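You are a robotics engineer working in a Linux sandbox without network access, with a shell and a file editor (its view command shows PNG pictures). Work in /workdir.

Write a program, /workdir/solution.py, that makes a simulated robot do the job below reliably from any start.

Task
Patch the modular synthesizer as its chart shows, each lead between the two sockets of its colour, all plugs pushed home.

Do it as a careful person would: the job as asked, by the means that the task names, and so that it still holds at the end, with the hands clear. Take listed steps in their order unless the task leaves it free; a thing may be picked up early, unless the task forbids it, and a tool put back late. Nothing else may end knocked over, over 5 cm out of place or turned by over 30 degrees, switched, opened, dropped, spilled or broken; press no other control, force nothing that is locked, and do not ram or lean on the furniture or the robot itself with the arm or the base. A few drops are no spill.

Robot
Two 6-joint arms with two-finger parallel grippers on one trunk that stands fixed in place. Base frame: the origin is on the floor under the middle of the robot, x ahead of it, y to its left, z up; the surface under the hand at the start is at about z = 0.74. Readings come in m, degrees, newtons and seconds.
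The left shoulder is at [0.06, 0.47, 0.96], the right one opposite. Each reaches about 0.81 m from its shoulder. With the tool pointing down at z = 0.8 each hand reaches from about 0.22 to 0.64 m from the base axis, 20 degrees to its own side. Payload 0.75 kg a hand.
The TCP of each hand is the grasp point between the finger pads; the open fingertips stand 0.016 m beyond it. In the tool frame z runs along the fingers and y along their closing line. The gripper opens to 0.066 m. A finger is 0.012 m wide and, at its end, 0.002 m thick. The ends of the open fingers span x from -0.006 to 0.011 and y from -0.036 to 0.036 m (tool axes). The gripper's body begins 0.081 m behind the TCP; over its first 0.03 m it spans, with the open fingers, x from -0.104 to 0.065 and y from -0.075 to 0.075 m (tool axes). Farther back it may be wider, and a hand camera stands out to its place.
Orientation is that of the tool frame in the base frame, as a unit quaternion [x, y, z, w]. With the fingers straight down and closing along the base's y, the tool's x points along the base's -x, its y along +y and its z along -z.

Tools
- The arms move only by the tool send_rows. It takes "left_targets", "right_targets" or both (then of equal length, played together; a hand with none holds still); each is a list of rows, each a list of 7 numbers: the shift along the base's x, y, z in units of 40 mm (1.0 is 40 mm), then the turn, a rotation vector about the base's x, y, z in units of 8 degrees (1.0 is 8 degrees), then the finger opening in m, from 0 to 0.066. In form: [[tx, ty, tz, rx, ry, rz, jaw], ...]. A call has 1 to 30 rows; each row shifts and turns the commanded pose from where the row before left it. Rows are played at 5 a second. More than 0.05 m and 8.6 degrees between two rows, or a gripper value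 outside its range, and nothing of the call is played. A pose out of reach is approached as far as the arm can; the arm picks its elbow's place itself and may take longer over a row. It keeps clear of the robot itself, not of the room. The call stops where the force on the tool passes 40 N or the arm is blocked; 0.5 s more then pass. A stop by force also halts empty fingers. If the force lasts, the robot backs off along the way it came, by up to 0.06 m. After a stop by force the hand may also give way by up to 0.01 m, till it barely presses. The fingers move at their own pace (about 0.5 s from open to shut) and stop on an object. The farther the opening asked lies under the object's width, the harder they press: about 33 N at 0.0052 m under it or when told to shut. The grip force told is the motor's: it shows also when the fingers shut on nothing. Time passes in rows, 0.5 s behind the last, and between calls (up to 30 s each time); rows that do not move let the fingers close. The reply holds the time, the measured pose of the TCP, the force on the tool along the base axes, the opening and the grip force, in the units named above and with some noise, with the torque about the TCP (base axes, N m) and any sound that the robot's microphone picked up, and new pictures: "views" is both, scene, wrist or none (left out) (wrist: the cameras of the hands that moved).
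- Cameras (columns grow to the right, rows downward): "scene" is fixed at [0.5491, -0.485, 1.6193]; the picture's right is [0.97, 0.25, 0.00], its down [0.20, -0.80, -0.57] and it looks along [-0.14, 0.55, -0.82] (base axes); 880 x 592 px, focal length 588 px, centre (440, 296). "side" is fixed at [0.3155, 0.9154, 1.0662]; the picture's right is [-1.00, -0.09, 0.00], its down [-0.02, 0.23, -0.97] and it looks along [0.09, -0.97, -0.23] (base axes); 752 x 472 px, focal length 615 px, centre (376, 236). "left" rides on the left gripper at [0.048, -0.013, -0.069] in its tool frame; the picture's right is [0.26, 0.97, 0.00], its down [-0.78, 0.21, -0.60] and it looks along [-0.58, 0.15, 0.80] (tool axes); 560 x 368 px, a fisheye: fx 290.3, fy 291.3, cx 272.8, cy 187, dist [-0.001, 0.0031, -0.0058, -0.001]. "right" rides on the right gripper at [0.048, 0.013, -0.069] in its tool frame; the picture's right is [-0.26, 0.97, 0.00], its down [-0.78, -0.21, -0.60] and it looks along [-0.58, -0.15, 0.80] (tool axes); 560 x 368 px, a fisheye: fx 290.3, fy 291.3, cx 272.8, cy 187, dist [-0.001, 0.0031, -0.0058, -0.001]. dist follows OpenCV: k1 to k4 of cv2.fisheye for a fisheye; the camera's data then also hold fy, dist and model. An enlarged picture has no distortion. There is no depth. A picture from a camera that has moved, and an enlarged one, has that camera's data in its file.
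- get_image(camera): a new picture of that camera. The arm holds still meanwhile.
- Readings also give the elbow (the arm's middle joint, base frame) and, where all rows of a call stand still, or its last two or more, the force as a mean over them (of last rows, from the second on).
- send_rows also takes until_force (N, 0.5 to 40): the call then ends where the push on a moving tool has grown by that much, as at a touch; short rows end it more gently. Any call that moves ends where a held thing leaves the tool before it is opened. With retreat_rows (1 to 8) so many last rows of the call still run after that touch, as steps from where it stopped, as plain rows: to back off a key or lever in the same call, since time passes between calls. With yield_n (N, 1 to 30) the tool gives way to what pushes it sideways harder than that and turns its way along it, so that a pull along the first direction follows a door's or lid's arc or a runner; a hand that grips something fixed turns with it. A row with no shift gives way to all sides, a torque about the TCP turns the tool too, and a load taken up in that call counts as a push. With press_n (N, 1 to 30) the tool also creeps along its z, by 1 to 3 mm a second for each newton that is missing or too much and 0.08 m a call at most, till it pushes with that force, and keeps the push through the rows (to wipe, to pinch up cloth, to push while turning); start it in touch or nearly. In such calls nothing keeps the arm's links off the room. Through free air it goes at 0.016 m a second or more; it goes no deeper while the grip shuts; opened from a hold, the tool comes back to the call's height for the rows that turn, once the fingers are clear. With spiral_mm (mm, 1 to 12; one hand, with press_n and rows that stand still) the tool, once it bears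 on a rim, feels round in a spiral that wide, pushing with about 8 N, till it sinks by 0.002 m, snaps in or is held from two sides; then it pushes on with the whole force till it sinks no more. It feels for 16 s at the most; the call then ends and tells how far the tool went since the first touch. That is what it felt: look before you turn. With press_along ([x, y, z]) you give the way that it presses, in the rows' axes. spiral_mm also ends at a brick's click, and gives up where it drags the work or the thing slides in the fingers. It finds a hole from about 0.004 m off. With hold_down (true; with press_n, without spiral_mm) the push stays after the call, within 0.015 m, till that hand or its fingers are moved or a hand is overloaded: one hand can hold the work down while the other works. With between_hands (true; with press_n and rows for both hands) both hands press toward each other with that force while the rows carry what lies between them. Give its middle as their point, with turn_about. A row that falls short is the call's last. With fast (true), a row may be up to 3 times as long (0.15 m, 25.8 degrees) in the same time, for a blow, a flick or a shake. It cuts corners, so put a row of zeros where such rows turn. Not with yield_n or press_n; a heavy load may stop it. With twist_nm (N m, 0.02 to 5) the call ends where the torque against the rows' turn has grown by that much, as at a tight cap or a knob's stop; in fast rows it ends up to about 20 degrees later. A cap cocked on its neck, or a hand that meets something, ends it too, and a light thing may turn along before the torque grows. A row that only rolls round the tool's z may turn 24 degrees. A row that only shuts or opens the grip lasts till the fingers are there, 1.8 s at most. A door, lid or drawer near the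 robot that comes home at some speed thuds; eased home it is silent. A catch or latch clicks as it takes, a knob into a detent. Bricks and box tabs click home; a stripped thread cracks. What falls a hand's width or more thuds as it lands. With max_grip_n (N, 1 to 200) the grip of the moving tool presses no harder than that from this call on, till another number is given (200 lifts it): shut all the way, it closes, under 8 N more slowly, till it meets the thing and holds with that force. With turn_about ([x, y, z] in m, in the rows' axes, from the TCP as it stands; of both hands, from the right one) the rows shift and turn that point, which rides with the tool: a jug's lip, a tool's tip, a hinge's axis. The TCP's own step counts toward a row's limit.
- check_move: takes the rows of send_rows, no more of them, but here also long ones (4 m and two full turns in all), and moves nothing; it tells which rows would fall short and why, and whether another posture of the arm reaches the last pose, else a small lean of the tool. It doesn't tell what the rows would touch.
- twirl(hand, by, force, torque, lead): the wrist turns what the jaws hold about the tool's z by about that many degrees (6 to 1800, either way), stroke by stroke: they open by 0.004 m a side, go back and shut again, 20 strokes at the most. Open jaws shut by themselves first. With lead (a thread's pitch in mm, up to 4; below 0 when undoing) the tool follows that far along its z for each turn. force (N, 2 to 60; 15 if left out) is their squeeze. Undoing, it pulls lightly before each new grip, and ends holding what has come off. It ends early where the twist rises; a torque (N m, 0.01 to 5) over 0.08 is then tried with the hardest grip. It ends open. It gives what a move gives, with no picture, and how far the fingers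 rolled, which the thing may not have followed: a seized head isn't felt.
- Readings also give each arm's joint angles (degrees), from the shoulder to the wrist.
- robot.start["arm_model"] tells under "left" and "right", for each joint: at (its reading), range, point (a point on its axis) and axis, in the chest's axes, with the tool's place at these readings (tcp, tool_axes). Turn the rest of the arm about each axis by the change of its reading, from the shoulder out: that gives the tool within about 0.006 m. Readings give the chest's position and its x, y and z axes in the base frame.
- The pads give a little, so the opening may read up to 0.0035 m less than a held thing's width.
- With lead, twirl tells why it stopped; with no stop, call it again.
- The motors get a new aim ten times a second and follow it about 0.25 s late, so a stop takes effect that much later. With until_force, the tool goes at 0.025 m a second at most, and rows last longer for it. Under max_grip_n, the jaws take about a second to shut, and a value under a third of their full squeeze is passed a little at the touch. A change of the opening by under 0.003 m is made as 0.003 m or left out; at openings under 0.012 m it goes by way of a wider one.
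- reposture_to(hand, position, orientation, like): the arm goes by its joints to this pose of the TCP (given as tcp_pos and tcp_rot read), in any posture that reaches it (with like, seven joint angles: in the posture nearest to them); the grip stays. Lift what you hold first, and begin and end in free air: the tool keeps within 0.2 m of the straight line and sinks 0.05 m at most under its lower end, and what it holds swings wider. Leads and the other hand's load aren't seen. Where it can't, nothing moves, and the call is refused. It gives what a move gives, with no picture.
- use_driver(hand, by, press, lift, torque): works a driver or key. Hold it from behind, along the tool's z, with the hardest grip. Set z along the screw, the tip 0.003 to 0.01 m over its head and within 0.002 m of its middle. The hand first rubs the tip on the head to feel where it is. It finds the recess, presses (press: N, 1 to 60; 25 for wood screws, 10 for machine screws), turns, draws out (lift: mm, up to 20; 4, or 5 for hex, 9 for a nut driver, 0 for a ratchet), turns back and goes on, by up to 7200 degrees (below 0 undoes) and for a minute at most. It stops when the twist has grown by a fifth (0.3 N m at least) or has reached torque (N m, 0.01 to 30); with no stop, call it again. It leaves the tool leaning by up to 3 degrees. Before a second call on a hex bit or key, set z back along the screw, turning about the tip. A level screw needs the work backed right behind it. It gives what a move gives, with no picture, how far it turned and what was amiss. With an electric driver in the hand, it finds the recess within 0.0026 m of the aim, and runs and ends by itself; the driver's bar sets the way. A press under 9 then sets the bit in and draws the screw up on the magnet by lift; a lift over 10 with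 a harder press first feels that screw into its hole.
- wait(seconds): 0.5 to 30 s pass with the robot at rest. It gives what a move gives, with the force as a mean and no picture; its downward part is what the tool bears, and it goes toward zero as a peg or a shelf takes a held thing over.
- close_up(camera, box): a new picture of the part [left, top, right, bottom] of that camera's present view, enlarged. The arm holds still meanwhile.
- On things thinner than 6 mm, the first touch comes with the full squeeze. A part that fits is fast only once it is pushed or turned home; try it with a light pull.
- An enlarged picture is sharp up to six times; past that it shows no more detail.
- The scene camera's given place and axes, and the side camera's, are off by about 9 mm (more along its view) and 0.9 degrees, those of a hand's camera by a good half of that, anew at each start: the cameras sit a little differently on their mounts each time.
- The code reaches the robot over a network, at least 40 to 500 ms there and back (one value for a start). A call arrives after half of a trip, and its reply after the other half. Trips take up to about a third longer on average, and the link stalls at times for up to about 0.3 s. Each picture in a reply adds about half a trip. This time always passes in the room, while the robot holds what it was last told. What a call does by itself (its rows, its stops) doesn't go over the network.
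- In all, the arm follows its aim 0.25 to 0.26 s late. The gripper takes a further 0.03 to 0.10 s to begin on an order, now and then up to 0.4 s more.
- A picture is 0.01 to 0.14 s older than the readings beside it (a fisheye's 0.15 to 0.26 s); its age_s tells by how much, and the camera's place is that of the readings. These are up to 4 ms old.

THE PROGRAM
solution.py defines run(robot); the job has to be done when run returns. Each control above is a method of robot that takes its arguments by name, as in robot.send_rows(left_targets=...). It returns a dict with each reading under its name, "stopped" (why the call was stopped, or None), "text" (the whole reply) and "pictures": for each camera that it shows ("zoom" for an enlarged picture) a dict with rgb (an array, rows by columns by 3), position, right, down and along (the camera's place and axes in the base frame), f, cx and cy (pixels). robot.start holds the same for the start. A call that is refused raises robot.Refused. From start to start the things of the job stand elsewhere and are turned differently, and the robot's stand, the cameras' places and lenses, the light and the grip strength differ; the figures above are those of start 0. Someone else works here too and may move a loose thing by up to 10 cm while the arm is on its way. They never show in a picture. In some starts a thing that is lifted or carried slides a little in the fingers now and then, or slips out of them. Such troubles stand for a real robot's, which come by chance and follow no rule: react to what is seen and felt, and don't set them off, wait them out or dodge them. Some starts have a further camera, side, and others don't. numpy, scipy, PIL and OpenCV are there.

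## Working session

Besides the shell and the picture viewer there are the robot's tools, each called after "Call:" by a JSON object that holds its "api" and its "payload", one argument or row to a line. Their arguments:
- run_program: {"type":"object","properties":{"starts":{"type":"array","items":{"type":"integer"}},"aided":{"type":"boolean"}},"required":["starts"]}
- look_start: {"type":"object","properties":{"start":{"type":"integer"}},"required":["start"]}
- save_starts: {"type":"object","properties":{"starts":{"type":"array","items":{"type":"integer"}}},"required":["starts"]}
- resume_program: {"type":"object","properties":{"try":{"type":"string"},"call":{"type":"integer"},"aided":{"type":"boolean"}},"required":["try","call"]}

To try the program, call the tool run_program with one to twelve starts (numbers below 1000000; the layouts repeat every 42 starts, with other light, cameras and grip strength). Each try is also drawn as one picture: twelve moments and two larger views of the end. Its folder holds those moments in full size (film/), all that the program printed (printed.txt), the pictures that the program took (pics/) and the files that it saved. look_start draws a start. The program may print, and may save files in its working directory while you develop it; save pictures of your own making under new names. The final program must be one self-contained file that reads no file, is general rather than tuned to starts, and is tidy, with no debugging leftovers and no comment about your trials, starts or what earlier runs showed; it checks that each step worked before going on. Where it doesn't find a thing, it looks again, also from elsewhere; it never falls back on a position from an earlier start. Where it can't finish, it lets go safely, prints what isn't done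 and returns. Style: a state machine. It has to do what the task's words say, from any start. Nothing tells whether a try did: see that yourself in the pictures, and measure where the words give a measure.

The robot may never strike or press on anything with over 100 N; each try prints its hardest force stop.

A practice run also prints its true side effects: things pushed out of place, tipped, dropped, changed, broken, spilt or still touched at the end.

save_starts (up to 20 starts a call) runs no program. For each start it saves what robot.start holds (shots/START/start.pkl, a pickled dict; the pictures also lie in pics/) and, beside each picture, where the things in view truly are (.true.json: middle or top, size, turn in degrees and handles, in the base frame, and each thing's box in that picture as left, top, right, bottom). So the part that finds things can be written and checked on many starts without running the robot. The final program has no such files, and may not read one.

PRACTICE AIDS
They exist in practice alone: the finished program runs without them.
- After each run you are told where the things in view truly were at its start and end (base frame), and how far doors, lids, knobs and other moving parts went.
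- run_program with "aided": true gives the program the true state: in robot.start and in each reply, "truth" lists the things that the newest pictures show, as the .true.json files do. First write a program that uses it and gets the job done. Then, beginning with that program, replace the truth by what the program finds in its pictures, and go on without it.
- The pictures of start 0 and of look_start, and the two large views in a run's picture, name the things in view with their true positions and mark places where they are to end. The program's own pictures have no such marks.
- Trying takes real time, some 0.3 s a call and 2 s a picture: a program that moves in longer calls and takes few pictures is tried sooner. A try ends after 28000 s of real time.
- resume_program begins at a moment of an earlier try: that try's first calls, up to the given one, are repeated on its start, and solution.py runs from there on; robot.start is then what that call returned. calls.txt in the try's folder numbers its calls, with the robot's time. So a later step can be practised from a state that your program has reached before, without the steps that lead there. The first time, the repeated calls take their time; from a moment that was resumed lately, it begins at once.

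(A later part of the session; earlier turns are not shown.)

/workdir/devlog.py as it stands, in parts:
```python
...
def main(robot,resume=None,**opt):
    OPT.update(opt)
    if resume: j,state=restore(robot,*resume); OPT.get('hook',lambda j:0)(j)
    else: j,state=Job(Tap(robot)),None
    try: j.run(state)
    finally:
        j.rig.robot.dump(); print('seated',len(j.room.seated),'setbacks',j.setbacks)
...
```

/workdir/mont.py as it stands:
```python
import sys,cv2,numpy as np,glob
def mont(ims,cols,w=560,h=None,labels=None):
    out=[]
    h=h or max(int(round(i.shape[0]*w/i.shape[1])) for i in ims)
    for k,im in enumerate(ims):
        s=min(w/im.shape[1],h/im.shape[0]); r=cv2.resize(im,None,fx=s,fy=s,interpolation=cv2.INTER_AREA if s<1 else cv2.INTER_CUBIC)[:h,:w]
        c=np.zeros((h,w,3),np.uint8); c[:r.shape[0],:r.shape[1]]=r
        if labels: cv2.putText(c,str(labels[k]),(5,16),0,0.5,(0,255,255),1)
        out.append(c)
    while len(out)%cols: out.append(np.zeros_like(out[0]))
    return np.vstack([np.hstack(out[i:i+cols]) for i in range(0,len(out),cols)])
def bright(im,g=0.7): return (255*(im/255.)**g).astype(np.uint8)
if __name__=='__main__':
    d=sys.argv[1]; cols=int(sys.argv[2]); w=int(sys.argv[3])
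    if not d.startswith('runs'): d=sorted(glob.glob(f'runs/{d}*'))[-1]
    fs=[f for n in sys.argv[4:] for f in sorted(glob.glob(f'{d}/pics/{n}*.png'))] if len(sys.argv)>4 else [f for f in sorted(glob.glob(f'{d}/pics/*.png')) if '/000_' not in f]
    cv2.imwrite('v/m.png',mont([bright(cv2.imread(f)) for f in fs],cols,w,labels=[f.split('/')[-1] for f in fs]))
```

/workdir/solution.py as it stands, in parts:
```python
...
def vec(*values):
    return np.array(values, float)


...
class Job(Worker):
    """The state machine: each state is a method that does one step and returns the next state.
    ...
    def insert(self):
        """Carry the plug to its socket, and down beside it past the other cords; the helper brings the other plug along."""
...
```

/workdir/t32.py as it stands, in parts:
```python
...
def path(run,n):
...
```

```bash
cd /workdir && cat src/k_job.py
```

```text
LEAD_PATIENCE, JOB_PATIENCE = 22, 50  # setbacks after which a lead, or the whole job, is given up
PANEL_VIEWS = (0, 15, 0), (-45, 20, 20), (45, 20, -20), (0, 40, 0), (-25, 30, -15), (25, 30, 15), (0, 25, 0)
CHART_VIEWS = (0.38, 0.5, 40), (0.34, 0.2, 45), (0.42, 0.8, 50)
AIM_SHIFTS = vec(-5, -12, 2, -5, -18, 9, -12, 2) / 10000  # tries at a hole, along the view, where sight is least sure


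class Job(Worker):
    """The state machine: each state is a method that does one step and returns the next state.

    One hand, the helper, holds a lead up by the pin of one plug. The other, the inserter, catches the hanging
    plug by its barrel and pushes it home, then takes the second plug from the helper and pushes that home.
    """

    def __init__(self, robot):
        super().__init__(robot)
        self.refusal = robot.Refused
        self.surveyed = False
        self.leads = []
        self.unchecked = False  # whether the plugs need a look, for a hand may have pulled at a cord
        self.heard, self.proud = set(), set()  # sockets whose plugs have snapped, and those whose plugs are not home
        self.pressed = []  # sockets whose plugs were pushed again
        self.setbacks = 0

    def run(self, state=None):
        state = state or self.calibrate
        while state:
            try:
                state = self.step(state)
            except (Setback, self.refusal) as setback:
                print(f"{state.__name__}: {setback}")
                self.unchecked |= isinstance(setback, Blocked)
                state = self.recover

    def step(self, state):
        return state()

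    def open_sockets(self, lead=None):
        return [socket for socket in (lead or self.lead).sockets if socket not in self.room.seated]

    def to_press(self):
        return [socket for socket in sorted(self.proud) if self.pressed.count(socket) < 2]

    def unseat(self, socket):
        """Take note that a plug has come out of its socket, and lies somewhere near it."""
        lead = next(lead for lead in self.leads if socket in lead.pair)
        lead.last_seen = self.room.panel.world(SOCKETS[socket])
        del self.room.seated[socket]
        self.heard.discard(socket)

    def calibrate(self):
        """Find where each hand's camera truly sits, from its view of its own fingertips."""
        self.park(*self.hands)
        for hand in self.hands:
            views = []
            for opening in (OPEN, 0.03):
                self.rig.grip(hand, opening)
                self.rig.wait(0.5)
                views.append((self.rig.picture(hand, (110, 40, 450, 340)), hand.pose, hand.width))
            shift, merit = camera_offset(views)
            hand.lens_shift = shift if merit > 0.15 else hand.lens_shift
            hand.gains = white_balance(views[0][0].rgb)
            note("lens", hand.lens_shift * 1e3, f"{merit:.2f}", hand.gains)
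            self.rig.grip(hand, OPEN)
        return self.survey

    def survey(self):
        """Look at the panel from several sides: that gives its place and the errors of the joints' readings."""
        target, views = vec(0.43, -0.04, PANEL_Z), []
        panel, count = find_rings(self.rig.overview(target, 0.3))
        note("overview", count, panel.p * 1e3)
        target[:2] = panel.p[:2] if count >= 12 else target[:2]
        for hand in self.hands[::-1]:
            wanted = len(views) + 4
            for turned, tilt, roll in PANEL_VIEWS:
                pose = plan_view(hand, target, 0.26, turned, tilt, roll)
                if pose and len(views) < wanted:
                    self.travel({hand: pose})
                    panel, count = find_rings(self.rig.picture(hand, (40, 0, 520, 280)))
                    note("view", hand.name, turned, tilt, count)
                    if count >= 9 and not views:
                        target = panel.p
                    if count >= 14:
                        views.append((hand, hand.q - hand.offsets, hand.pose.inverse() @ panel))
                        self.room.panel = solve_offsets(views, self.hands)
                        target = self.room.panel.p
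            self.park(hand)
            if len(views) < wanted - 2:
                raise Setback(f"the {hand.name} camera does not find the sockets")
        note("survey", self.room.panel.p * 1e3, heading_of(self.room.panel.R[:, 0]), *[np.degrees(h.offsets) for h in self.hands])
        self.surveyed = True
        return self.decide

    def read_chart(self):
        """Read which sockets each colour joins; a reading counts if it finds every colour on just two."""
        target = self.room.panel.p + (0.28, 0.04, 0.04)
        for (distance, part, tilt), hand in itertools.product(CHART_VIEWS, self.hands):
            pose = plan_view(hand, target, distance, -part * bearing(hand, target), tilt)
            if not pose:
                continue
            self.travel({hand: pose})
            camera = self.rig.picture(hand, (60, 0, 500, 300))
            self.park(hand)
            chart, merit = find_chart(camera, hand.gains, self.room.panel)
            marked = read_dots(camera, chart)
            note("chart", f"{merit:.2f}", chart.p * 1e3, marked)
            if merit > 0.3:
                self.room.chart, target = chart, chart.p
                if "unclear" not in marked and all(len(pair) == 2 for pair in marked.values()):
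                    self.leads = [Lead(colour, pair) for colour, pair in marked.items()]
                    return self.decide
        raise Setback("the chart cannot be read")

    def choose_lead(self):
        """Choose the next lead so that the patched cords will be least in the way of those that follow.

        One that was put down or dropped goes first, for it lies on top; one that lies under another or cannot be
        picked up goes later.
        """
        leads = {lead.pair: lead for lead in self.leads if self.open_sockets(lead) and lead.setbacks < LEAD_PATIENCE}
        if not leads:
            return self.finish
        ways = plan_order(self.room, self.hands, list(leads))
        delays = {pair: 2 * over(lead.misses - 2) - 8 * lead.lifted + 20 * len(self.open_sockets(lead))
                  + 30 * (lead.under in leads.values() and lead.under.misses < 6) for pair, lead in leads.items()}
        ways.sort(key=lambda way: way[0] + delays[way[1]])
        lead = self.lead = leads[ways[0][1]]
        lead.ways = {hand: (cost, sockets) for cost, pair, hand, sockets in ways[::-1] if pair == lead.pair}
        seated = [socket for socket in lead.pair if socket in self.room.seated]
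        self.planner.anchor = over_socket(self.room.panel, seated[0], 0, 0) if seated else None
        return self.pick

    def decide(self):
        """Choose the next step from what is known and what the hands hold."""
        lead, anchor, holding = self.lead, self.planner.anchor, any(hand.hold for hand in self.hands)
        if self.setbacks >= JOB_PATIENCE:
            return self.lay_down if holding else self.finish
        if lead and lead.standing:
            return self.push_home if lead.inserter.hold or self.rig.snapped else self.regrip
        if self.rig.popped:
            return self.lift_out
        if not holding and self.room.seated and not anchor and (self.unchecked or self.to_press()):
            return self.check_plugs if self.unchecked else self.press_again
        if not holding:
            return self.survey if not self.surveyed else self.choose_lead if self.leads else self.read_chart
        if lead.setbacks >= LEAD_PATIENCE or not self.surveyed or (lead.streak >= 6 and not anchor):
            return self.lay_down
        helper = self.other(lead.inserter)
        if lead.inserter.hold and (helper.hold or anchor) and self.grip_serves():
            return self.insert
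        if not helper.hold:
            return self.hand_back
        if anchor:
            return self.hand_over
        return self.snatch if len(lead.tried) % 2 and not lead.inserter.hold else self.catch

    def best_seating(self, held=None):
        """The least cost of filling the next socket with this grip or any, and the lean and the posture that go with it."""
        anchor = self.planner.anchor
        seating = Seating(self.room, self.lead.inserter, self.open_sockets()[0], held)
        costs = seating.cost(self.room.arches(), anchor and anchor.p)
        best = np.unravel_index(costs.argmin(), costs.shape)
        return costs[best], lean_of(held) if held else LEANS[best[0]], seating.postures[0][best]

    def grip_serves(self):
        hand = self.lead.inserter
        fingertips = hand.held.local(vec(FINGER_X, 0, FINGER_TIP))
        return (hand.hold == "barrel" and 12 < lean_of(hand.held) < 50 and -0.024 < fingertips[2] < -0.0045
                and self.best_seating(hand.held)[0] < self.best_seating()[0] + 10 + 3 * self.lead.streak)

    def loose_plugs(self, sight, lead):
        """A lead's plugs with their merits: on the table, or on the panel if it may have come to lie there."""
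        floors = (TABLE_Z, PANEL_Z) if lead.lifted or lead.misses > 3 else (TABLE_Z,)
        found = [entry for floor in floors for entry in sight.lying(floor + BARREL_RADIUS)]
        return [(plug, merit) for plug, merit in found if not self.room.hides(plug.p, sight.eye)
                and self.room.gap(beads(plug.p, plug.ahead(-PLUG_BACK).p, 3, 0.0)) < 0.025]

    def find_lead(self):
        """Look for the lead's loose plugs: where they were last seen, then all round the box and on it."""
        lead, spots = self.lead, [(x, side * 0.25) for x in (-0.11, 0.02, 0.15) for side in (1, -1)]
        spots += [(-0.16, 0), (0, 0), (0.18, 0)] + [(x, side * 0.4) for x in (-0.08, 0.08) for side in (1, -1)]
        places = [self.room.panel.world(vec(x, y, TABLE_Z - PANEL_Z)) for x, y in spots]
        places = [(place, True) for place in ([] if lead.last_seen is None else [lead.last_seen]) + places]
        while places:
            place, roughly = places.pop(0)
            hand = min(self.hands, key=lambda hand: norm(place - hand.arm.shoulder))
            pose = plan_view(hand, place, 0.29, *CHANCE.uniform(-12, 12, 1) * min(lead.setbacks, 3))
            if not pose:
                continue
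            hand.jaw = OPEN
            self.park(self.other(hand))
            self.travel({hand: pose})
            camera = self.rig.picture(hand, (40, 0, 520, 300))
            for other in self.leads:
                if other.last_seen is None and other is not lead:
                    found = self.loose_plugs(Sight(camera, hand, other.colour), other)
                    other.last_seen = found[0][0].p if found else None
            sight = Sight(camera, hand, lead.colour)
            found = [entry for entry in self.loose_plugs(sight, lead) if near_any(entry[0].p, lead.decoys, 0.03) < 1.5][:2]
            note("lying", *[np.r_[plug.p * 1e3, heading_of(plug.z), merit * 100] for plug, merit in found])
            if found and roughly and norm(found[0][0].p - place) > 0.1:
                places.insert(0, (found[0][0].p, False))
            elif found:
                return sight, found
        lead.decoys = []
        raise Setback(f"the {lead.colour} lead is nowhere to be seen")

    def pick(self):
        """Lift the lead by one plug: the helper takes a pin, or else the inserter a barrel."""
        self.lead.misses += 1
        lead, plans, (sight, found) = self.lead, [], self.find_lead()
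        for upper, (plug, _) in itertools.product(self.leads, found):
            if not lead.under and len(self.open_sockets(upper)) == 2 and sight.crossed_by(plug, upper.colour):
                lead.under = upper
                note("under", upper.colour)
                return self.decide
        for (plug, merit), hand, part in itertools.product(found, self.hands, ("pin", "barrel")):
            twins = [twin for twin, _ in found if twin is not plug]
            goal, faults, dislike = plan_pick(self.room, sight, hand, plug, part, twins)
            inserter = hand if part == "barrel" else self.other(hand)
            dislike += 2 * faults + 5 * over(0.8 - merit) + 4 * near_any(plug.p, lead.decoys, 0.03)
            dislike += 3 * (part == ("barrel" if lead.misses % 2 else "pin"))  # the pin serves best, if it can be had
            if faults < 15:
                plans.append((dislike + lead.ways[inserter][0], inserter, hand, part, plug, goal, faults))
        if not plans:
            lead.decoys += [plug.p for plug, _ in found]
            raise Setback(f"the {lead.colour} lead lies out of reach")
        _, lead.inserter, hand, part, plug, goal, faults = min(plans, key=lambda plan: plan[0])
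        lead.sockets, lead.last_seen = lead.ways[lead.inserter][1], plug.p
        lead.decoys.append(plug.p)
        note("pick", hand.name, part, faults, "inserter", lead.inserter.name, lead.sockets)
        self.park(self.other(hand))
        hand.jaw = PICK_OPENING[part]
        self.travel({hand: goal.ahead(-0.055)})
        self.take(hand, plug, part, lambda seen: off_the_ground(following(goal, plug, seen), seen, part), (0.055, 0.02))
        lead.lifted, lead.misses, lead.streak, lead.decoys, lead.tried = True, 0, 0, [], []
        self.rig.go(hand, within_reach(hand, hand.pose.shifted(0.05 * UP)))
        if not self.planner.anchor:
            self.lift_lead(hand, 0.27)
        self.inspect(hand)
        return self.decide

    def hand_back(self):
        """The inserter holds the plug at an angle that does not serve: the helper takes it by the pin."""
        self.pass_plug(self.lead.inserter, self.other(self.lead.inserter))
        return self.decide

    def hand_over(self):
        """The inserter takes the second plug from the helper, at the lean that its socket asks for."""
        self.pass_plug(self.other(self.lead.inserter), self.lead.inserter, *self.best_seating()[1:])
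        return self.decide

    def hang_lead(self):
        """Bring the hands to where the inserter faces the hanging plug; if it holds that plug, it lets it hang."""
        lead, catcher, holder = self.lead, self.lead.inserter, self.other(self.lead.inserter)
        (_, lean, onward), (least_lean, cant) = self.best_seating(), CATCHES[len(lead.tried) // 2 % len(CATCHES)]
        lean = max(lean, least_lean)
        hold, plug, faults = plan_catch(self.planner, holder, catcher, lean, cant, onward, lead.tried)
        note("catch", faults, hold.p * 1e3, plug.p * 1e3, heading_of(-plug.R[:, 0]), lean)
        if faults > 40:
            raise Setback("there is no room to let the lead hang")
        goal = catching(plug, lean, abs(cant) * SIDE[catcher.name])
        lead.tried.append(goal.ahead(-Arm.HAND).p)
        catcher.jaw = catcher.jaw if catcher.hold else OPEN
        self.travel({catcher: before(goal, plug, 0.1), holder: hold}, 0.6)
        if catcher.hold:
            self.rig.go(catcher, before(goal, plug, 0.025))
            catcher.hold = None
            self.rig.grip(catcher, OPEN)
            self.rig.go(catcher, before(goal, plug, 0.1))
        return plug, lean, cant

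    def catch(self):
        """The inserter takes the hanging plug by its barrel, at the lean that its socket asks for."""
        hand, (expected, lean, cant) = self.lead.inserter, self.hang_lead()
        plug = self.find_hanging(hand, expected)
        side = np.sign(plug.z @ expected.R[:, 1] + 0.025 * SIDE[hand.name])  # the cord bulges to the other side
        note("side", side * np.sign(cant) * SIDE[hand.name], cant)
        aim = functools.partial(closing_on, expected, lean, side * cant)
        self.rig.go(hand, before(aim(plug), expected, 0.1), before(aim(plug), expected, 0.04))
        self.take(hand, self.watch(hand, plug), "barrel", aim)
        self.rig.go(hand, before(hand.pose, expected, 0.1))
        return self.check_catch

    def snatch(self):
        """A bent cord holds the plug out of place or aslant: the inserter takes it just as it hangs."""
        hand, holder, (expected, lean, _) = self.lead.inserter, self.other(self.lead.inserter), self.hang_lead()
        plug, onward = self.seek_hanging(hand, expected), self.best_seating()[2]
        for _ in range(3):
            hold, goal, expected, faults = plan_snatch(self.planner, holder, hand, plug, lean, onward)
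            note("snatch", faults, expected.p * 1e3, expected.z, "tool", goal.z, "lean", lean_of(goal.inverse() @ expected))
            if faults > 30:
                raise Setback("there is no room at the hanging plug")
            hand.jaw = SNATCH_OPENING
            self.travel({holder: hold, hand: goal.ahead(-0.08)}, 0.5)
            self.rig.wait(6)
            plug, merit = self.see(hand, expected, 0.05, 0.05, 50)
            note("seen off by", (plug.p - expected.p) * 1e3, degrees_between(plug.z, expected.z), f"{merit:.2f}")
            if merit < GLIMPSED:
                raise Setback("the hanging plug is out of sight")
            if norm(plug.p - expected.p) < 0.035 and degrees_between(plug.z, expected.z) < 15:
                break
        aim = functools.partial(following, goal, expected)
        self.rig.go(hand, aim(plug).ahead(-0.08), aim(plug).ahead(-0.045))
        self.take(hand, self.watch(hand, plug), "barrel", aim)
        self.travel({hand: within_reach(hand, hand.pose.shifted(0.04 * UP))})
        return self.check_catch

    def check_catch(self):
        """See whether the plug that was caught can go into its socket as it is held."""
        self.inspect(self.lead.inserter)
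        if not self.grip_serves():
            raise Setback("the plug sits askew in the fingers")
        self.lead.tried = []
        return self.decide

    def lift_out(self):
        """A plug was heard to come out: that of the lead in hand, most likely, which is then begun afresh."""
        self.rig.popped, self.unchecked = False, True
        holder = next((hand for hand in self.hands if hand.hold), None)
        if holder and self.planner.anchor:
            self.unseat(next(socket for socket in self.lead.pair if socket in self.room.seated))
            self.planner.anchor, self.lead.shunned, self.lead.streak = None, [], 0
            self.park(self.other(holder))
            self.lift_lead(holder, over(PANEL_Z + 0.32 - holder.pose.p[2]))
        return self.decide

    def lay_down(self):
        """Put the lead down, to begin afresh with it or to leave it."""
        if all(hand.hold for hand in self.hands):
            with contextlib.suppress(Setback):
                self.hang_lead()
        hand, *others = sorted((hand for hand in self.hands if hand.hold), key=lambda hand: hand is self.lead.inserter)
        with contextlib.suppress(Setback):
            for other in others:
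                self.let_go(other)
            self.park(self.other(hand))
            if not self.planner.anchor:
                spot = vec(0.4, self.room.panel.p[1] + 0.26 * SIDE[hand.name], TABLE_Z + 0.06)
                high = Pose(spot + 0.28 * UP, tool(bearing(hand, spot), 10))
                beyond = (spot - hanging_spot(high @ hand.held)) * (1, 1, 0) + (0.1, 0, 0)
                self.travel({hand: within_reach(hand, high.shifted(beyond))}, 0.6)
                self.rig.go(hand, Pose(spot, high.R), speed=0.6)
            drops = -np.arange(0, 0.3, 0.005)[:, None] * UP
            plug, q = hand.plug.shifted(drops), hand.arm.posture(hand.pose.shifted(drops))
            gaps = np.minimum(self.room.gap(body(hand, q)), self.room.gap(plug_spheres(plug)))
            self.rig.go(hand, hand.pose.shifted(drops[np.argmax((gaps < 0.008) | (hand.arm.strain(q, 8) > 0))]))
        self.lead.last_seen = hand.plug.p
        self.let_go(hand)
        return self.decide

    def insert(self):
        """Carry the plug to its socket, and down beside it past the other cords; the helper brings the other plug along."""
        lead, socket, panel = self.lead, self.open_sockets()[0], self.room.panel
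        hand, helper, aside = lead.inserter, self.other(lead.inserter), plan_descent(self.room, socket, len(lead.shunned))
        lead.heading, waiting, faults = plan_insertion(self.planner, hand, helper, socket, aside, lead.shunned)
        lead.shunned.append(lead.heading)
        note("insert", socket, faults, "heading", lead.heading, (waiting.p - panel.world(SOCKETS[socket])) * 1e3, "aside", aside * 1e3)
        if faults > 40:
            raise Setback("there is no room at the socket")
        if not helper.hold:
            self.park(helper)
        hover = over_socket(panel, socket, lead.heading, HOVER).shifted(aside)
        self.travel({hand: hover @ hand.held.inverse()} | ({helper: waiting} if helper.hold else {}), 0.8)
        self.inspect(hand)
        if not self.grip_serves():
            raise Setback("the plug has shifted in the fingers")
        self.rig.go(hand, hover.ahead(HOVER - PIN_LENGTH - 0.018) @ hand.held.inverse())
        self.rig.snapped = False
        return self.find_hole

    def find_hole(self):
        """Lower the pin onto the socket by sight; where it lands on the rim, lift it and aim again."""
        lead, socket, panel = self.lead, self.open_sockets()[0], self.room.panel
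        hand, most_rings = lead.inserter, 0

        def aim(height):
            return over_socket(panel, socket, lead.heading, PIN_LENGTH + height).shifted(aside) @ hand.held.inverse()

        for attempt, aside in enumerate(np.outer(AIM_SHIFTS, compass(lead.heading))):
            for height in (0.018, 0.01) if attempt == 0 else (0.01,):
                self.rig.go(hand, hand.pose.shifted(over(aim(0.004).p[2] - hand.pose.p[2]) * UP), aim(height))
                panel, tip, rings = self.sight_socket(hand, panel, socket)
                most_rings = max(most_rings, rings)
            if most_rings < 0.3:
                self.surveyed = bool(self.room.seated) or lead.streak == 0
                raise Setback("the socket cannot be seen")
            self.rig.go(hand, aim(0.003), aim(-0.005), speed=0.3)
            for _ in range(4):
                above = tip[2]
                panel, tip, _ = self.sight_socket(hand, panel, socket)
                stuck = tip[2] > above - 0.001
                leeway = np.interp(-tip[2], (0.001, 0.002, 0.006, 0.012), (0.0017, 0.0035, 0.0035, 0.006))
                if norm(tip[:2]) > leeway or (stuck and tip[2] > -0.0065):
                    break
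                if stuck or tip[2] < -0.011:
                    if len(lead.shunned) < 4 and self.cord_at_pin(hand):
                        raise Setback("another cord lies under the plug")
                    lead.standing, lead.streak = panel, 0
                    return self.push_home
                self.rig.go(hand, hand.pose.shifted((-0.016 - tip[2] if tip[2] < -0.003 else -0.005) * UP))
        raise Setback("the pin does not find the hole")

    def push_home(self):
        """Push the plug that stands in its socket till it is heard to snap home, and let go."""
        lead, hand, socket = self.lead, self.lead.inserter, self.open_sockets()[0]
        spot = lead.standing.world(SOCKETS[socket])
        upright = hand.pose.shifted((spot - hand.plug.ahead(-0.02).p) * (1, 1, 0))
        for force in (17, 20, 23, 26, 28, 30):
            if not self.rig.snapped and hand.plug.p[2] > spot[2] - 0.004:
                with contextlib.suppress(Blocked):
                    self.rig.push_down(hand, upright.shifted((hand.pose.p - upright.p) * UP), force)
                note("push", force, (hand.plug.p - spot) * 1e3, int(self.rig.snapped))
        self.rig.go(hand, hand.pose)
        if self.rig.snapped:
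            self.heard.add(socket)
        if socket not in self.heard and lead.streak < 4:
            self.let_go(hand, 0.03)
            raise Setback("the plug has not snapped home")
        moved = (spot - self.room.panel.world(SOCKETS[socket])) * (1, 1, 0)  # the box itself may have been pushed
        self.room.panel = self.room.panel.shifted(moved * ramp(norm(moved), 0.005, 0.009))
        self.room.seated[socket], lead.standing, lead.shunned, lead.streak = lead.colour, None, [], 0
        self.planner.anchor = over_socket(self.room.panel, socket, 0, 0) if self.open_sockets() else None
        self.unchecked |= socket not in self.heard or socket in self.proud or not any(map(self.open_sockets, self.leads))
        self.let_go(hand, 0.03)
        self.climb(hand, -0.1 * hand.pose.z)
        return self.decide

    def regrip(self):
        """Take the plug that stands in its socket by the barrel again; if a cord may hold it up, comb that out first."""
        lead, hand = self.lead, self.lead.inserter
        guess = over_socket(lead.standing, self.open_sockets()[0], lead.heading, 0.006)
        plug, merit = self.sight(hand, guess.p, 0.05, guess.p[2] - 0.007).settle(guess, vec(0.0015, 0.0015, 0.006, 2, 2))
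        note("standing", (plug.p - guess.p) * 1e3 + 6 * UP, f"{merit:.2f}")
        if merit < FAINT or lead.streak > 8:
            lead.standing = None
            raise Setback("the plug is no longer in its socket")
        goal = Pose(plug.p, tool(lead.heading)) @ grip_on("barrel", lean_of(hand.held)).inverse()
        if 0 < lead.streak < 5 and abs(plug.p[2] - guess.p[2]) < 0.004:
            self.comb(hand, vec(*plug.p[:2], guess.p[2] - 0.006), goal.R, -(-1) ** lead.streak * compass(lead.heading))
        self.take(hand, plug, "barrel", functools.partial(following, goal, plug))
        return self.push_home

    def check_plugs(self):
        """Look from both sides whether a plug is gone or stands higher than those around it; it snaps only the first time."""
        rises = {socket: [] for socket in self.room.seated}
        for hand in self.hands:
            hand.jaw, pose = OPEN, plan_view(hand, self.room.panel.p, 0.33, 0, 30)
            if pose:
                self.park(self.other(hand))
                self.travel({hand: pose})
                heights = {socket: height for socket in rises if (height := self.height_of(hand, socket)) is not None}
                for socket, height in heights.items():
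                    around = sorted(heights, key=lambda other: norm(SOCKETS[other] - SOCKETS[socket]))[:7]
                    rises[socket].append(height - np.quantile([heights[other] for other in around], 0.5, method="lower"))
        note("rises", *[f"{s}" + "/".join(f"{1e3 * r:.1f}" for r in seen) for s, seen in rises.items()])
        for socket, seen in rises.items():
            if math.inf in seen:
                self.unseat(socket)
        self.proud = {socket for socket in self.room.seated
                      if min(rises[socket], default=0) > 0.002 or socket not in self.heard}
        self.unchecked = False
        return self.decide

    def press_again(self):
        """Go to a plug that is not home, from the side that the cords leave free."""
        socket = self.to_press()[0]
        lead = self.lead = next(lead for lead in self.leads if socket in lead.pair)
        far_end = self.room.panel.world(SOCKETS[lead.pair[lead.pair[0] == socket]])
        self.pressed.append(socket)
        hand, lean, lead.heading = plan_press(self.room, self.hands, socket, far_end)
        guess, hand.held = over_socket(self.room.panel, socket, lead.heading, 0.003), grip_on("barrel", lean)
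        hand.jaw, goal = 0.026, guess @ hand.held.inverse()
        self.park(self.other(hand))
        self.travel({hand: within_reach(hand, goal.ahead(-0.13))})
        self.rig.go(hand, goal.ahead(-0.04))
        plug, merit = self.sight(hand, guess.p, 0.05, PANEL_Z - 0.002).find(guess, 0.01, 0.01, 5)
        note("press", socket, hand.name, lead.heading, (plug.p - guess.p) * 1e3, f"{merit:.2f}")
        if merit < GLIMPSED:
            raise Setback("the plug cannot be seen in its socket")
        del self.room.seated[socket]
        lead.inserter, lead.standing, lead.streak = hand, self.room.panel.shifted(plug.p - guess.p), 0
        self.rig.snapped = False
        return self.regrip

    def recover(self):
        """Draw back from whatever went wrong, and start again from what the hands hold."""
        self.setbacks += 1
        if self.setbacks > JOB_PATIENCE + 3:
            return self.finish
        if self.lead:
            self.lead.setbacks += 1
            self.lead.streak += 1
        for hand in self.hands:
            with contextlib.suppress(Setback, self.refusal):
                if not hand.hold and hand.jaw < OPEN:
                    self.let_go(hand, 0.03)
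                if hand.pose.p[2] < PANEL_Z + HOVER and not (self.lead and self.lead.standing and hand is self.lead.inserter):
                    self.climb(hand, min(PANEL_Z + HOVER + 0.02 - hand.pose.p[2], 0.07) * UP)
        return self.decide

    def finish(self):
        """Take the hands away, and tell what is not done."""
        for hand in self.hands * 2:
            with contextlib.suppress(Setback, self.refusal):
                if hand.hold:
                    self.let_go(hand)
                self.park(hand)
        undone = [] if self.leads else ["the chart is not read"]
        undone += [f"the {lead.colour} lead is not patched" for lead in self.leads if self.open_sockets(lead)]
        undone += [f"a {colour} plug is not home" for socket, colour in self.room.seated.items() if socket in self.proud]
        print("Not done: " + "; ".join(undone) if undone else "All leads are patched.")
```

```bash
cd /workdir && cat src/j_work.py
```

```text
class Lead:
    """A lead of the chart, and how the work on it stands."""

    def __init__(self, colour, pair):
        self.colour, self.pair = colour, tuple(sorted(pair))
        self.sockets = self.pair  # in the order in which they are to be filled
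        self.ways = {}  # for each hand as the inserter: the cost and the order of the sockets
        self.inserter = None
        self.last_seen = None
        self.lifted, self.misses = False, 0  # whether it has been picked up, and the failed tries since
        self.decoys = []  # places where a plug seemed to lie but could not be taken
        self.under = None  # another lead whose cord was seen to lie across this one's plugs
        self.heading, self.shunned = None, []  # the inserting tool's heading, and those tried at this socket
        self.tried = []  # places at which the plug did not get from one hand to the other
        self.standing = None  # the panel's pose as the inserter sees it, while a plug stands in its socket
        self.setbacks, self.streak = 0, 0  # in all, and since it was last picked up or a plug went home


class Worker:
    """Moving, looking and gripping, as the states of the job use them."""

    def __init__(self, robot):
        self.rig = Rig(robot)
        self.hands = self.rig.hands
        self.room = Room()
        self.planner = Planner(self.hands, self.room)
        self.lead = None

    def other(self, hand):
        return self.hands[self.hands[0] is hand]

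    def travel(self, goals, speed=1.0):
        """Bring one or both tools to their poses by a clear route; if one is held back, return the way they came."""
        routes, faults = self.planner.routes({hand: hand.arm.posture(pose) for hand, pose in goals.items()})
        note("travel", faults) if faults > 3 else None
        if faults > 20:
            raise Setback("there is no clear route")
        try:
            self.rig.follow(routes, speed)
            for hand, goal in goals.items():
                if hand.pose.gap(goal)[0] > 0.025:
                    raise Blocked(f"the {hand.name} hand did not arrive")
        except Blocked:
            reached = min(length(route - hand.q).argmin() for hand, route in routes.items())
            ways_back = {hand: np.vstack([hand.q, route[max(reached - 1, 0)::-1]]) for hand, route in routes.items()}
            self.rig.follow(ways_back, 0.6)
            raise

    def park(self, *hands):
        goals = {hand: Pose((0.33, 0.33 * SIDE[hand.name], 1.02), tool(0, 5)) for hand in hands}
        if any(hand.pose.gap(goal)[0] > 0.03 for hand, goal in goals.items()):
            self.travel(goals)

    def sight(self, hand, point, radius, floor=0.0):
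        other = self.other(hand)
        return Sight(self.rig.look(hand, point, radius), hand, self.lead.colour, other if other.hold else None, floor)

    def see(self, hand, guess, reach, depth, swing=20):
        """The likeliest plug near a guess and its merit, from a new picture."""
        sight = self.sight(hand, guess.ahead(-BARREL_LENGTH / 2).p, reach + 0.035, guess.p[2] - 0.08)
        return sight.find(guess, reach, depth, swing)

    def see_held(self, hand, holder):
        """The plug in the other hand, however it has turned there."""
        sight, found = self.sight(hand, holder.plug.ahead(-0.005).p, 0.07), []
        for swing in (0, 35, -35, 70, -70, 100, -100):
            plug, merit = sight.find(holder.pose @ swivelled(holder.held, swing), 0.022, 0.025, 25)
            found.append((merit - 0.1 * (swing != 0), plug))
            if merit > SEEN:
                break
        merit, plug = max(found, key=lambda entry: entry[0])
        if merit < GLIMPSED:
            raise Setback(f"the plug in the {holder.name} hand cannot be seen")
        return plug

    def inspect(self, hand, sight=None):
        """Measure how the held plug sits in the fingers. With no picture given, it may have turned far."""
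        sigma = (0.001, 0.0005, 0.002, 1, 4) if sight else (0.002, 0.0007, 0.003, 2, 6)
        swings = [0] if sight else [0, 18, -18, 36, -36]
        sight, found = sight or self.sight(hand, hand.plug.ahead(-0.01).p, 0.045), []
        for swing in swings:
            plug, merit = sight.settle(hand.pose @ swivelled(hand.held, swing), vec(*sigma))
            found.append((merit - 0.09 * (swing != 0), hand.pose.inverse() @ plug))
            if merit > SEEN:
                break
        merit, held = max(found, key=lambda entry: entry[0])
        hand.held = hand.held.toward(plug_pose(held.p, held.z, (0, 1, 0)), ramp(merit, -0.1, 0.15))
        note("held", hand.name, hand.held.p * 1e3, lean_of(hand.held), f"{merit:.2f}", hand.width * 1e3)

    def seek_hanging(self, hand, expected):
        """Find a plug that hangs out of place or aslant: it is what moves when the other hand does."""
        holder, view = self.other(hand), unit(expected.p + 0.03 * UP - hand.eye.p)
        middle, aside = hand.eye.p + 0.22 * view, unit(np.cross(view, UP))
        for shift in (0.035, -0.07):
            earlier = self.rig.look(hand, middle, 0.2)
            self.travel({holder: within_reach(holder, holder.pose.shifted(shift * aside))}, 0.4)
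            self.rig.wait(8)
            sight = self.sight(hand, middle, 0.2, middle[2] - 0.12)
            sight.heed_moved(earlier)
            fits = [sight.find(plug_pose(middle, np.cross(view, aside) + away * view), 0.15, 0.11, 120) for away in (0, 0.9)]
            plug, merit = max(fits, key=lambda fit: fit[1] + sight.colouring(fit[0]))
            note("sought", (plug.p - expected.p) * 1e3, plug.z, f"{merit:.2f} {sight.colouring(plug):.2f}")
            if merit > GLIMPSED and sight.colouring(plug) > 0.25 and plug.p[2] < holder.plug.p[2] - 0.08:
                nearer, merit = self.see(hand, plug, 0.025, 0.04, 30)
                note("nearer", (nearer.p - plug.p) * 1e3, nearer.z, f"{merit:.2f}")
                return nearer if merit > SEEN else plug
        raise Setback("the hanging plug cannot be found")

    def find_hanging(self, hand, expected):
        """See where a plug hangs; if that is far from where it should, the other hand brings it there."""
        holder = self.other(hand)
        for first in (True, False):
            self.rig.wait(4)
            plug, merit = self.see(hand, expected, 0.06, 0.05, 30)
            if merit < PLAIN:
                plug, merit = max((plug, merit), self.see(hand, expected, 0.13, 0.1, 40), key=lambda fit: fit[1])
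            note("hanging off by", (plug.p - expected.p) * 1e3, plug.z, f"{merit:.2f}")
            if merit < SEEN:
                raise Setback("the hanging plug cannot be seen")
            if norm(plug.p - expected.p) < 0.055:
                return plug
            if first:
                shift = 0.8 * np.clip(expected.p - plug.p, -0.09, 0.09)
                self.travel({holder: within_reach(holder, holder.pose.shifted(shift))}, 0.4)
        raise Setback("the plug does not hang where it can be caught")

    def watch(self, hand, plug):
        """Wait till a hanging plug has stopped swinging, and tell where it hangs."""
        seen = []
        for _ in range(14):
            found, merit = self.see(hand, plug, 0.025, 0.025)
            if merit < GLIMPSED:
                raise Setback("the hanging plug is out of sight")
            seen = seen[-2:] + [found]
            places = np.array([found.ahead(GRIP_SPOT["barrel"]).p for found in seen])
            plug = plug_pose(places.mean(0), sum(found.z for found in seen)).ahead(-GRIP_SPOT["barrel"])
            note("watch", (places[-1] - places.mean(0)) @ hand.eye.R * 1e3, f"{merit:.2f}")
            if len(seen) == 3 and length(places - places.mean(0)).max() < 0.002:
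                break
            self.rig.wait(CHANCE.uniform(3, 5))
        return plug

    def take(self, hand, plug, part, aim, stops=()):
        """Close in on a plug, look by look, and grip that part of it; aim(plug) is the tool's pose for the grip."""
        seen, spot = plug, GRIP_SPOT[part]
        other = without_fingers(body(self.other(hand), self.other(hand).q))
        for back in (*stops, 0, 0, 0):
            if gap_between(without_fingers(body(hand, hand.arm.posture(aim(plug)))), other) < 0.008:
                raise Setback("the hands would touch")
            self.rig.go(hand, aim(plug).ahead(-back))
            found, merit = self.see(hand, seen, 0.01 + back / 4, 0.012 + back / 5)
            if back > 0.03 and merit < (SEEN if self.lead.misses < 8 else GLIMPSED):
                raise Setback(f"the {self.lead.colour} plug is not where it was expected")
            if merit > GLIMPSED:
                seen = found
                plug = seen if back else plug.shifted(seen.ahead(spot).p - plug.ahead(spot).p)
            miss = np.abs(aim(plug).local(hand.pose.p))
            note("take", back * 1e3, aim(plug).local(hand.pose.p) * 1e3, f"{merit:.2f}")
            there = back == 0 and np.all(miss < (0.002, 0.003, 0.0018))
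            if there:
                break
        if not there or norm(hand.force) > 22:
            self.rig.go(hand, hand.pose)  # so that the fingers bear on nothing as they shut
        if np.any(miss > (0.005, 0.006, 0.004)):
            raise Setback(f"the {hand.name} hand does not get at the {part}")
        held = hand.pose.inverse() @ seen.ahead(spot)
        self.rig.grip(hand, 0, rows=2)
        low, high = (0.0038, 0.0075) if part == "pin" else (0.0105, 0.0145)
        note("width", hand.width * 1e3)
        if not low < hand.width < high:
            raise Setback(f"the {hand.name} hand missed the {part}")
        hand.hold, hand.held = part, plug_pose(held.p * (1, 0, 1), held.z * (1, 0, 1), (0, 1, 0)).ahead(-spot)

    def let_go(self, hand, back=0.055):
        hand.hold = None
        self.rig.grip(hand, 0.026)
        self.rig.go(hand, within_reach(hand, hand.pose.ahead(-back)))

    def pass_plug(self, giver, taker, lean=None, onward=None):
        """Let the taker grip the free part of the plug that the giver holds, and the giver let go."""
        part = "barrel" if giver.hold == "pin" else "pin"
        self.inspect(giver)
        for _ in range(3):
            give, take, faults = plan_pass(self.planner, giver, taker, lean, onward, self.lead.tried)
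            if faults > 20 and part == "barrel":
                give, take, faults = plan_pass(self.planner, giver, taker, 80, onward, self.lead.tried)
            self.lead.tried.append(take.ahead(-Arm.HAND).p)
            note("pass", faults, (give @ giver.held).p * 1e3, (give @ giver.held).z)
            if faults > 30:
                raise Setback("there is no room to pass the plug")
            taker.jaw = 0.028
            self.travel({giver: give, taker: take.ahead(-0.055)}, 0.8)
            plug = self.see_held(taker, giver)
            turned = (lean_of(giver.pose.inverse() @ plug) - lean_of(giver.held) + 180) % 360 - 180
            note("seen off by", (plug.p - giver.plug.p) * 1e3, turned)
            if abs(turned) < 15:
                self.take(taker, plug, part, functools.partial(following, take, give @ giver.held), (0.02,))
                self.lead.tried = []
                self.let_go(giver)
                self.inspect(taker)
                return
            giver.held = swivelled(giver.held, turned)
        raise Setback("the plug keeps turning in the fingers")

    def sight_socket(self, hand, panel, socket):
        """Look at the held plug and the rings around it; returns the panel's pose and the tip's place from the socket."""
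        sight = self.sight(hand, hand.plug.p, 0.06, panel.world(SOCKETS[socket])[2] - 0.001)
        self.inspect(hand, sight)
        sight.floor = 0.0
        free = [other for other in SOCKETS if other not in self.room.seated]
        span = 0.024 if panel is self.room.panel else 0.009
        traced, rings = trace_rings(sight, panel, free, [hand.plug], hand.plug.ahead(PIN_LENGTH).p, span)
        panel = traced if rings > 0.3 else panel
        tip = hand.plug.ahead(PIN_LENGTH).p - panel.world(SOCKETS[socket])
        note("tip", tip * 1e3, "rings", rings, "panel", (panel.world(SOCKETS[socket]) - self.room.panel.world(SOCKETS[socket])) * 1e3)
        return panel, tip, rings

    def cord_at_pin(self, hand):
        """Whether another cord lies at the held plug's pin, where the barrel would trap it; rings look like a white one."""
        sight = self.sight(hand, hand.plug.p, 0.03)
        patch = plane_points(plug_pose(hand.plug.ahead(0.006).p, sight.eye - hand.plug.p, hand.plug.z), 0.007, 0.005, 0.001)
        note("cord at pin", f"{sight.clutter(patch, 'white').mean():.2f}")
        return sight.clutter(patch, "white").mean() > 0.22

    def height_of(self, hand, socket):
        """How high a plug seems to stand over its socket: None if it is hidden, infinite if it is gone."""
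        home = over_socket(self.room.panel, socket, 0, 0)
        sight = Sight(self.rig.look(hand, home.ahead(-0.015).p, 0.04), hand, self.room.seated[socket], floor=PANEL_Z - 0.003)
        plug, merit = sight.settle(home, vec(0.002, 0.002, 0.004, 1, 1))
        shift, view = plug.ahead(-BARREL_LENGTH).p - home.ahead(-BARREL_LENGTH).p, home.ahead(-BARREL_LENGTH).p - sight.eye
        note("height", socket, shift * 1e3, 1e3 * (shift[2] - view[2] * (shift[:2] @ view[:2]) / (view[:2] @ view[:2])), f"{merit:.2f}")
        if merit < GLIMPSED:
            return math.inf if shows_ring(sight.camera, self.room.panel, socket) else None
        return shift[2] - view[2] * (shift[:2] @ view[:2]) / (view[:2] @ view[:2])

    def lift_lead(self, hand, height):
        """Raise a held plug so far that the rest of its lead hangs free."""
        self.rig.go(hand, within_reach(hand, hand.pose.shifted(vec(over(SAFE_X - hand.pose.p[0]), 0, height))), speed=0.7)

    def comb(self, hand, foot, axes, way):
        """Draw the open fingertips this way just over the panel, past the foot of a plug, to take a cord from under it."""
        first = Pose(foot + 0.001 * UP - 0.014 * way - axes @ vec(FINGER_X + FINGER_HALF, 0, FINGER_TIP), axes)
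        self.rig.grip(hand, 0.021)
        self.rig.go(hand, first.ahead(-0.04), first, speed=0.5)
        note("comb", (hand.pose.p - first.p) * 1e3, hand.force)
        first = first.shifted((hand.pose.p[2] - first.p[2] + 0.002) * UP)
        self.rig.go(hand, first, first.shifted(0.034 * way), speed=0.3)
        note("comb", (hand.pose.p - first.p - 0.034 * way) * 1e3, hand.force)
        self.let_go(hand, 0.03)

    def climb(self, hand, way):
        """Lift a hand this way from among the cords, step by step; where one catches on it, go back, turn and try again."""
        start = hand.pose
        for twist in (0, 25, -25, 50, -50):
            low = Pose(start.p, rot_z(math.radians(twist)) @ start.R)
            steps = [within_reach(hand, low.shifted(part * way)) for part in np.linspace(0, 1, 2 + int(norm(way) / 0.03))]
            if twist:
                self.rig.go(hand, start, steps[0])
            for step in steps[1:]:
                self.rig.go(hand, step)
                note("climb", twist, (step.p - hand.pose.p) * 1e3) if hand.pose.gap(step)[0] > 0.005 else None
                if hand.pose.gap(step)[0] > 0.01:
                    break
            else:
                return
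        raise Blocked(f"the {hand.name} hand is caught in a cord")
```

```bash
cd /workdir && cat dev.py dbg.py | head -80 && cat > stub_snatch.py <<'EOF'
import sys; sys.path.insert(0,'/workdir')
from devlog import *
_pick=Job.pick
def pick(j):
    nxt=_pick(j); lead=j.lead
    if any(h.hold for h in j.hands) and not j.planner.anchor:
        n=lead.__dict__['npick']=lead.__dict__.get('npick',0)+1
        k=len([l for l in j.leads if l.__dict__.get('npick')])
        if n==1 and k>=2: return j.lay_down
        lead.tried=[vec(0,0,0)]
    return nxt
pick.__name__='pick'; Job.pick=pick
def run(robot): main(robot,peek=('snatch','lay_down'),stop=lambda j,n:j.setbacks>9 or len(j.room.seated)>=5)
EOF
cp stub_snatch.py solution.py
```

```text
import sys,pickle,time,glob
for f in sorted(glob.glob('/workdir/src/[a-y]_*.py')): exec(compile(open(f).read(),f,'exec'),globals())
np.set_printoptions(suppress=True,precision=4,linewidth=170)
from dev import *
from mont import mont,bright
from types import SimpleNamespace as NS
def draw_plug(im,cam,plug,col=(0,255,255),k=1):
    P,T,S=plug_outline(plug,cam.pose.p); P=P[S]
    for u in cam.project(P): cv2.circle(im,tuple(np.round((u*k+(k-1)/2)*8).astype(int)),9,col,-1,cv2.LINE_AA,3)
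    for s in(PIN_LENGTH,): cv2.drawMarker(im,tuple(np.round(cam.project(plug.world(vec(0,0,s)))*k).astype(int)),col,cv2.MARKER_CROSS,7)
def fake_hand(last,n,shift=np.zeros(3)):
    return NS(name=n,pose=Pose(last[n+'_tcp_pos'],Rotation.from_quat(last[n+'_tcp_rot']).as_matrix()),width=last[n+'_width'],gains=np.ones(3,np.float32))
```

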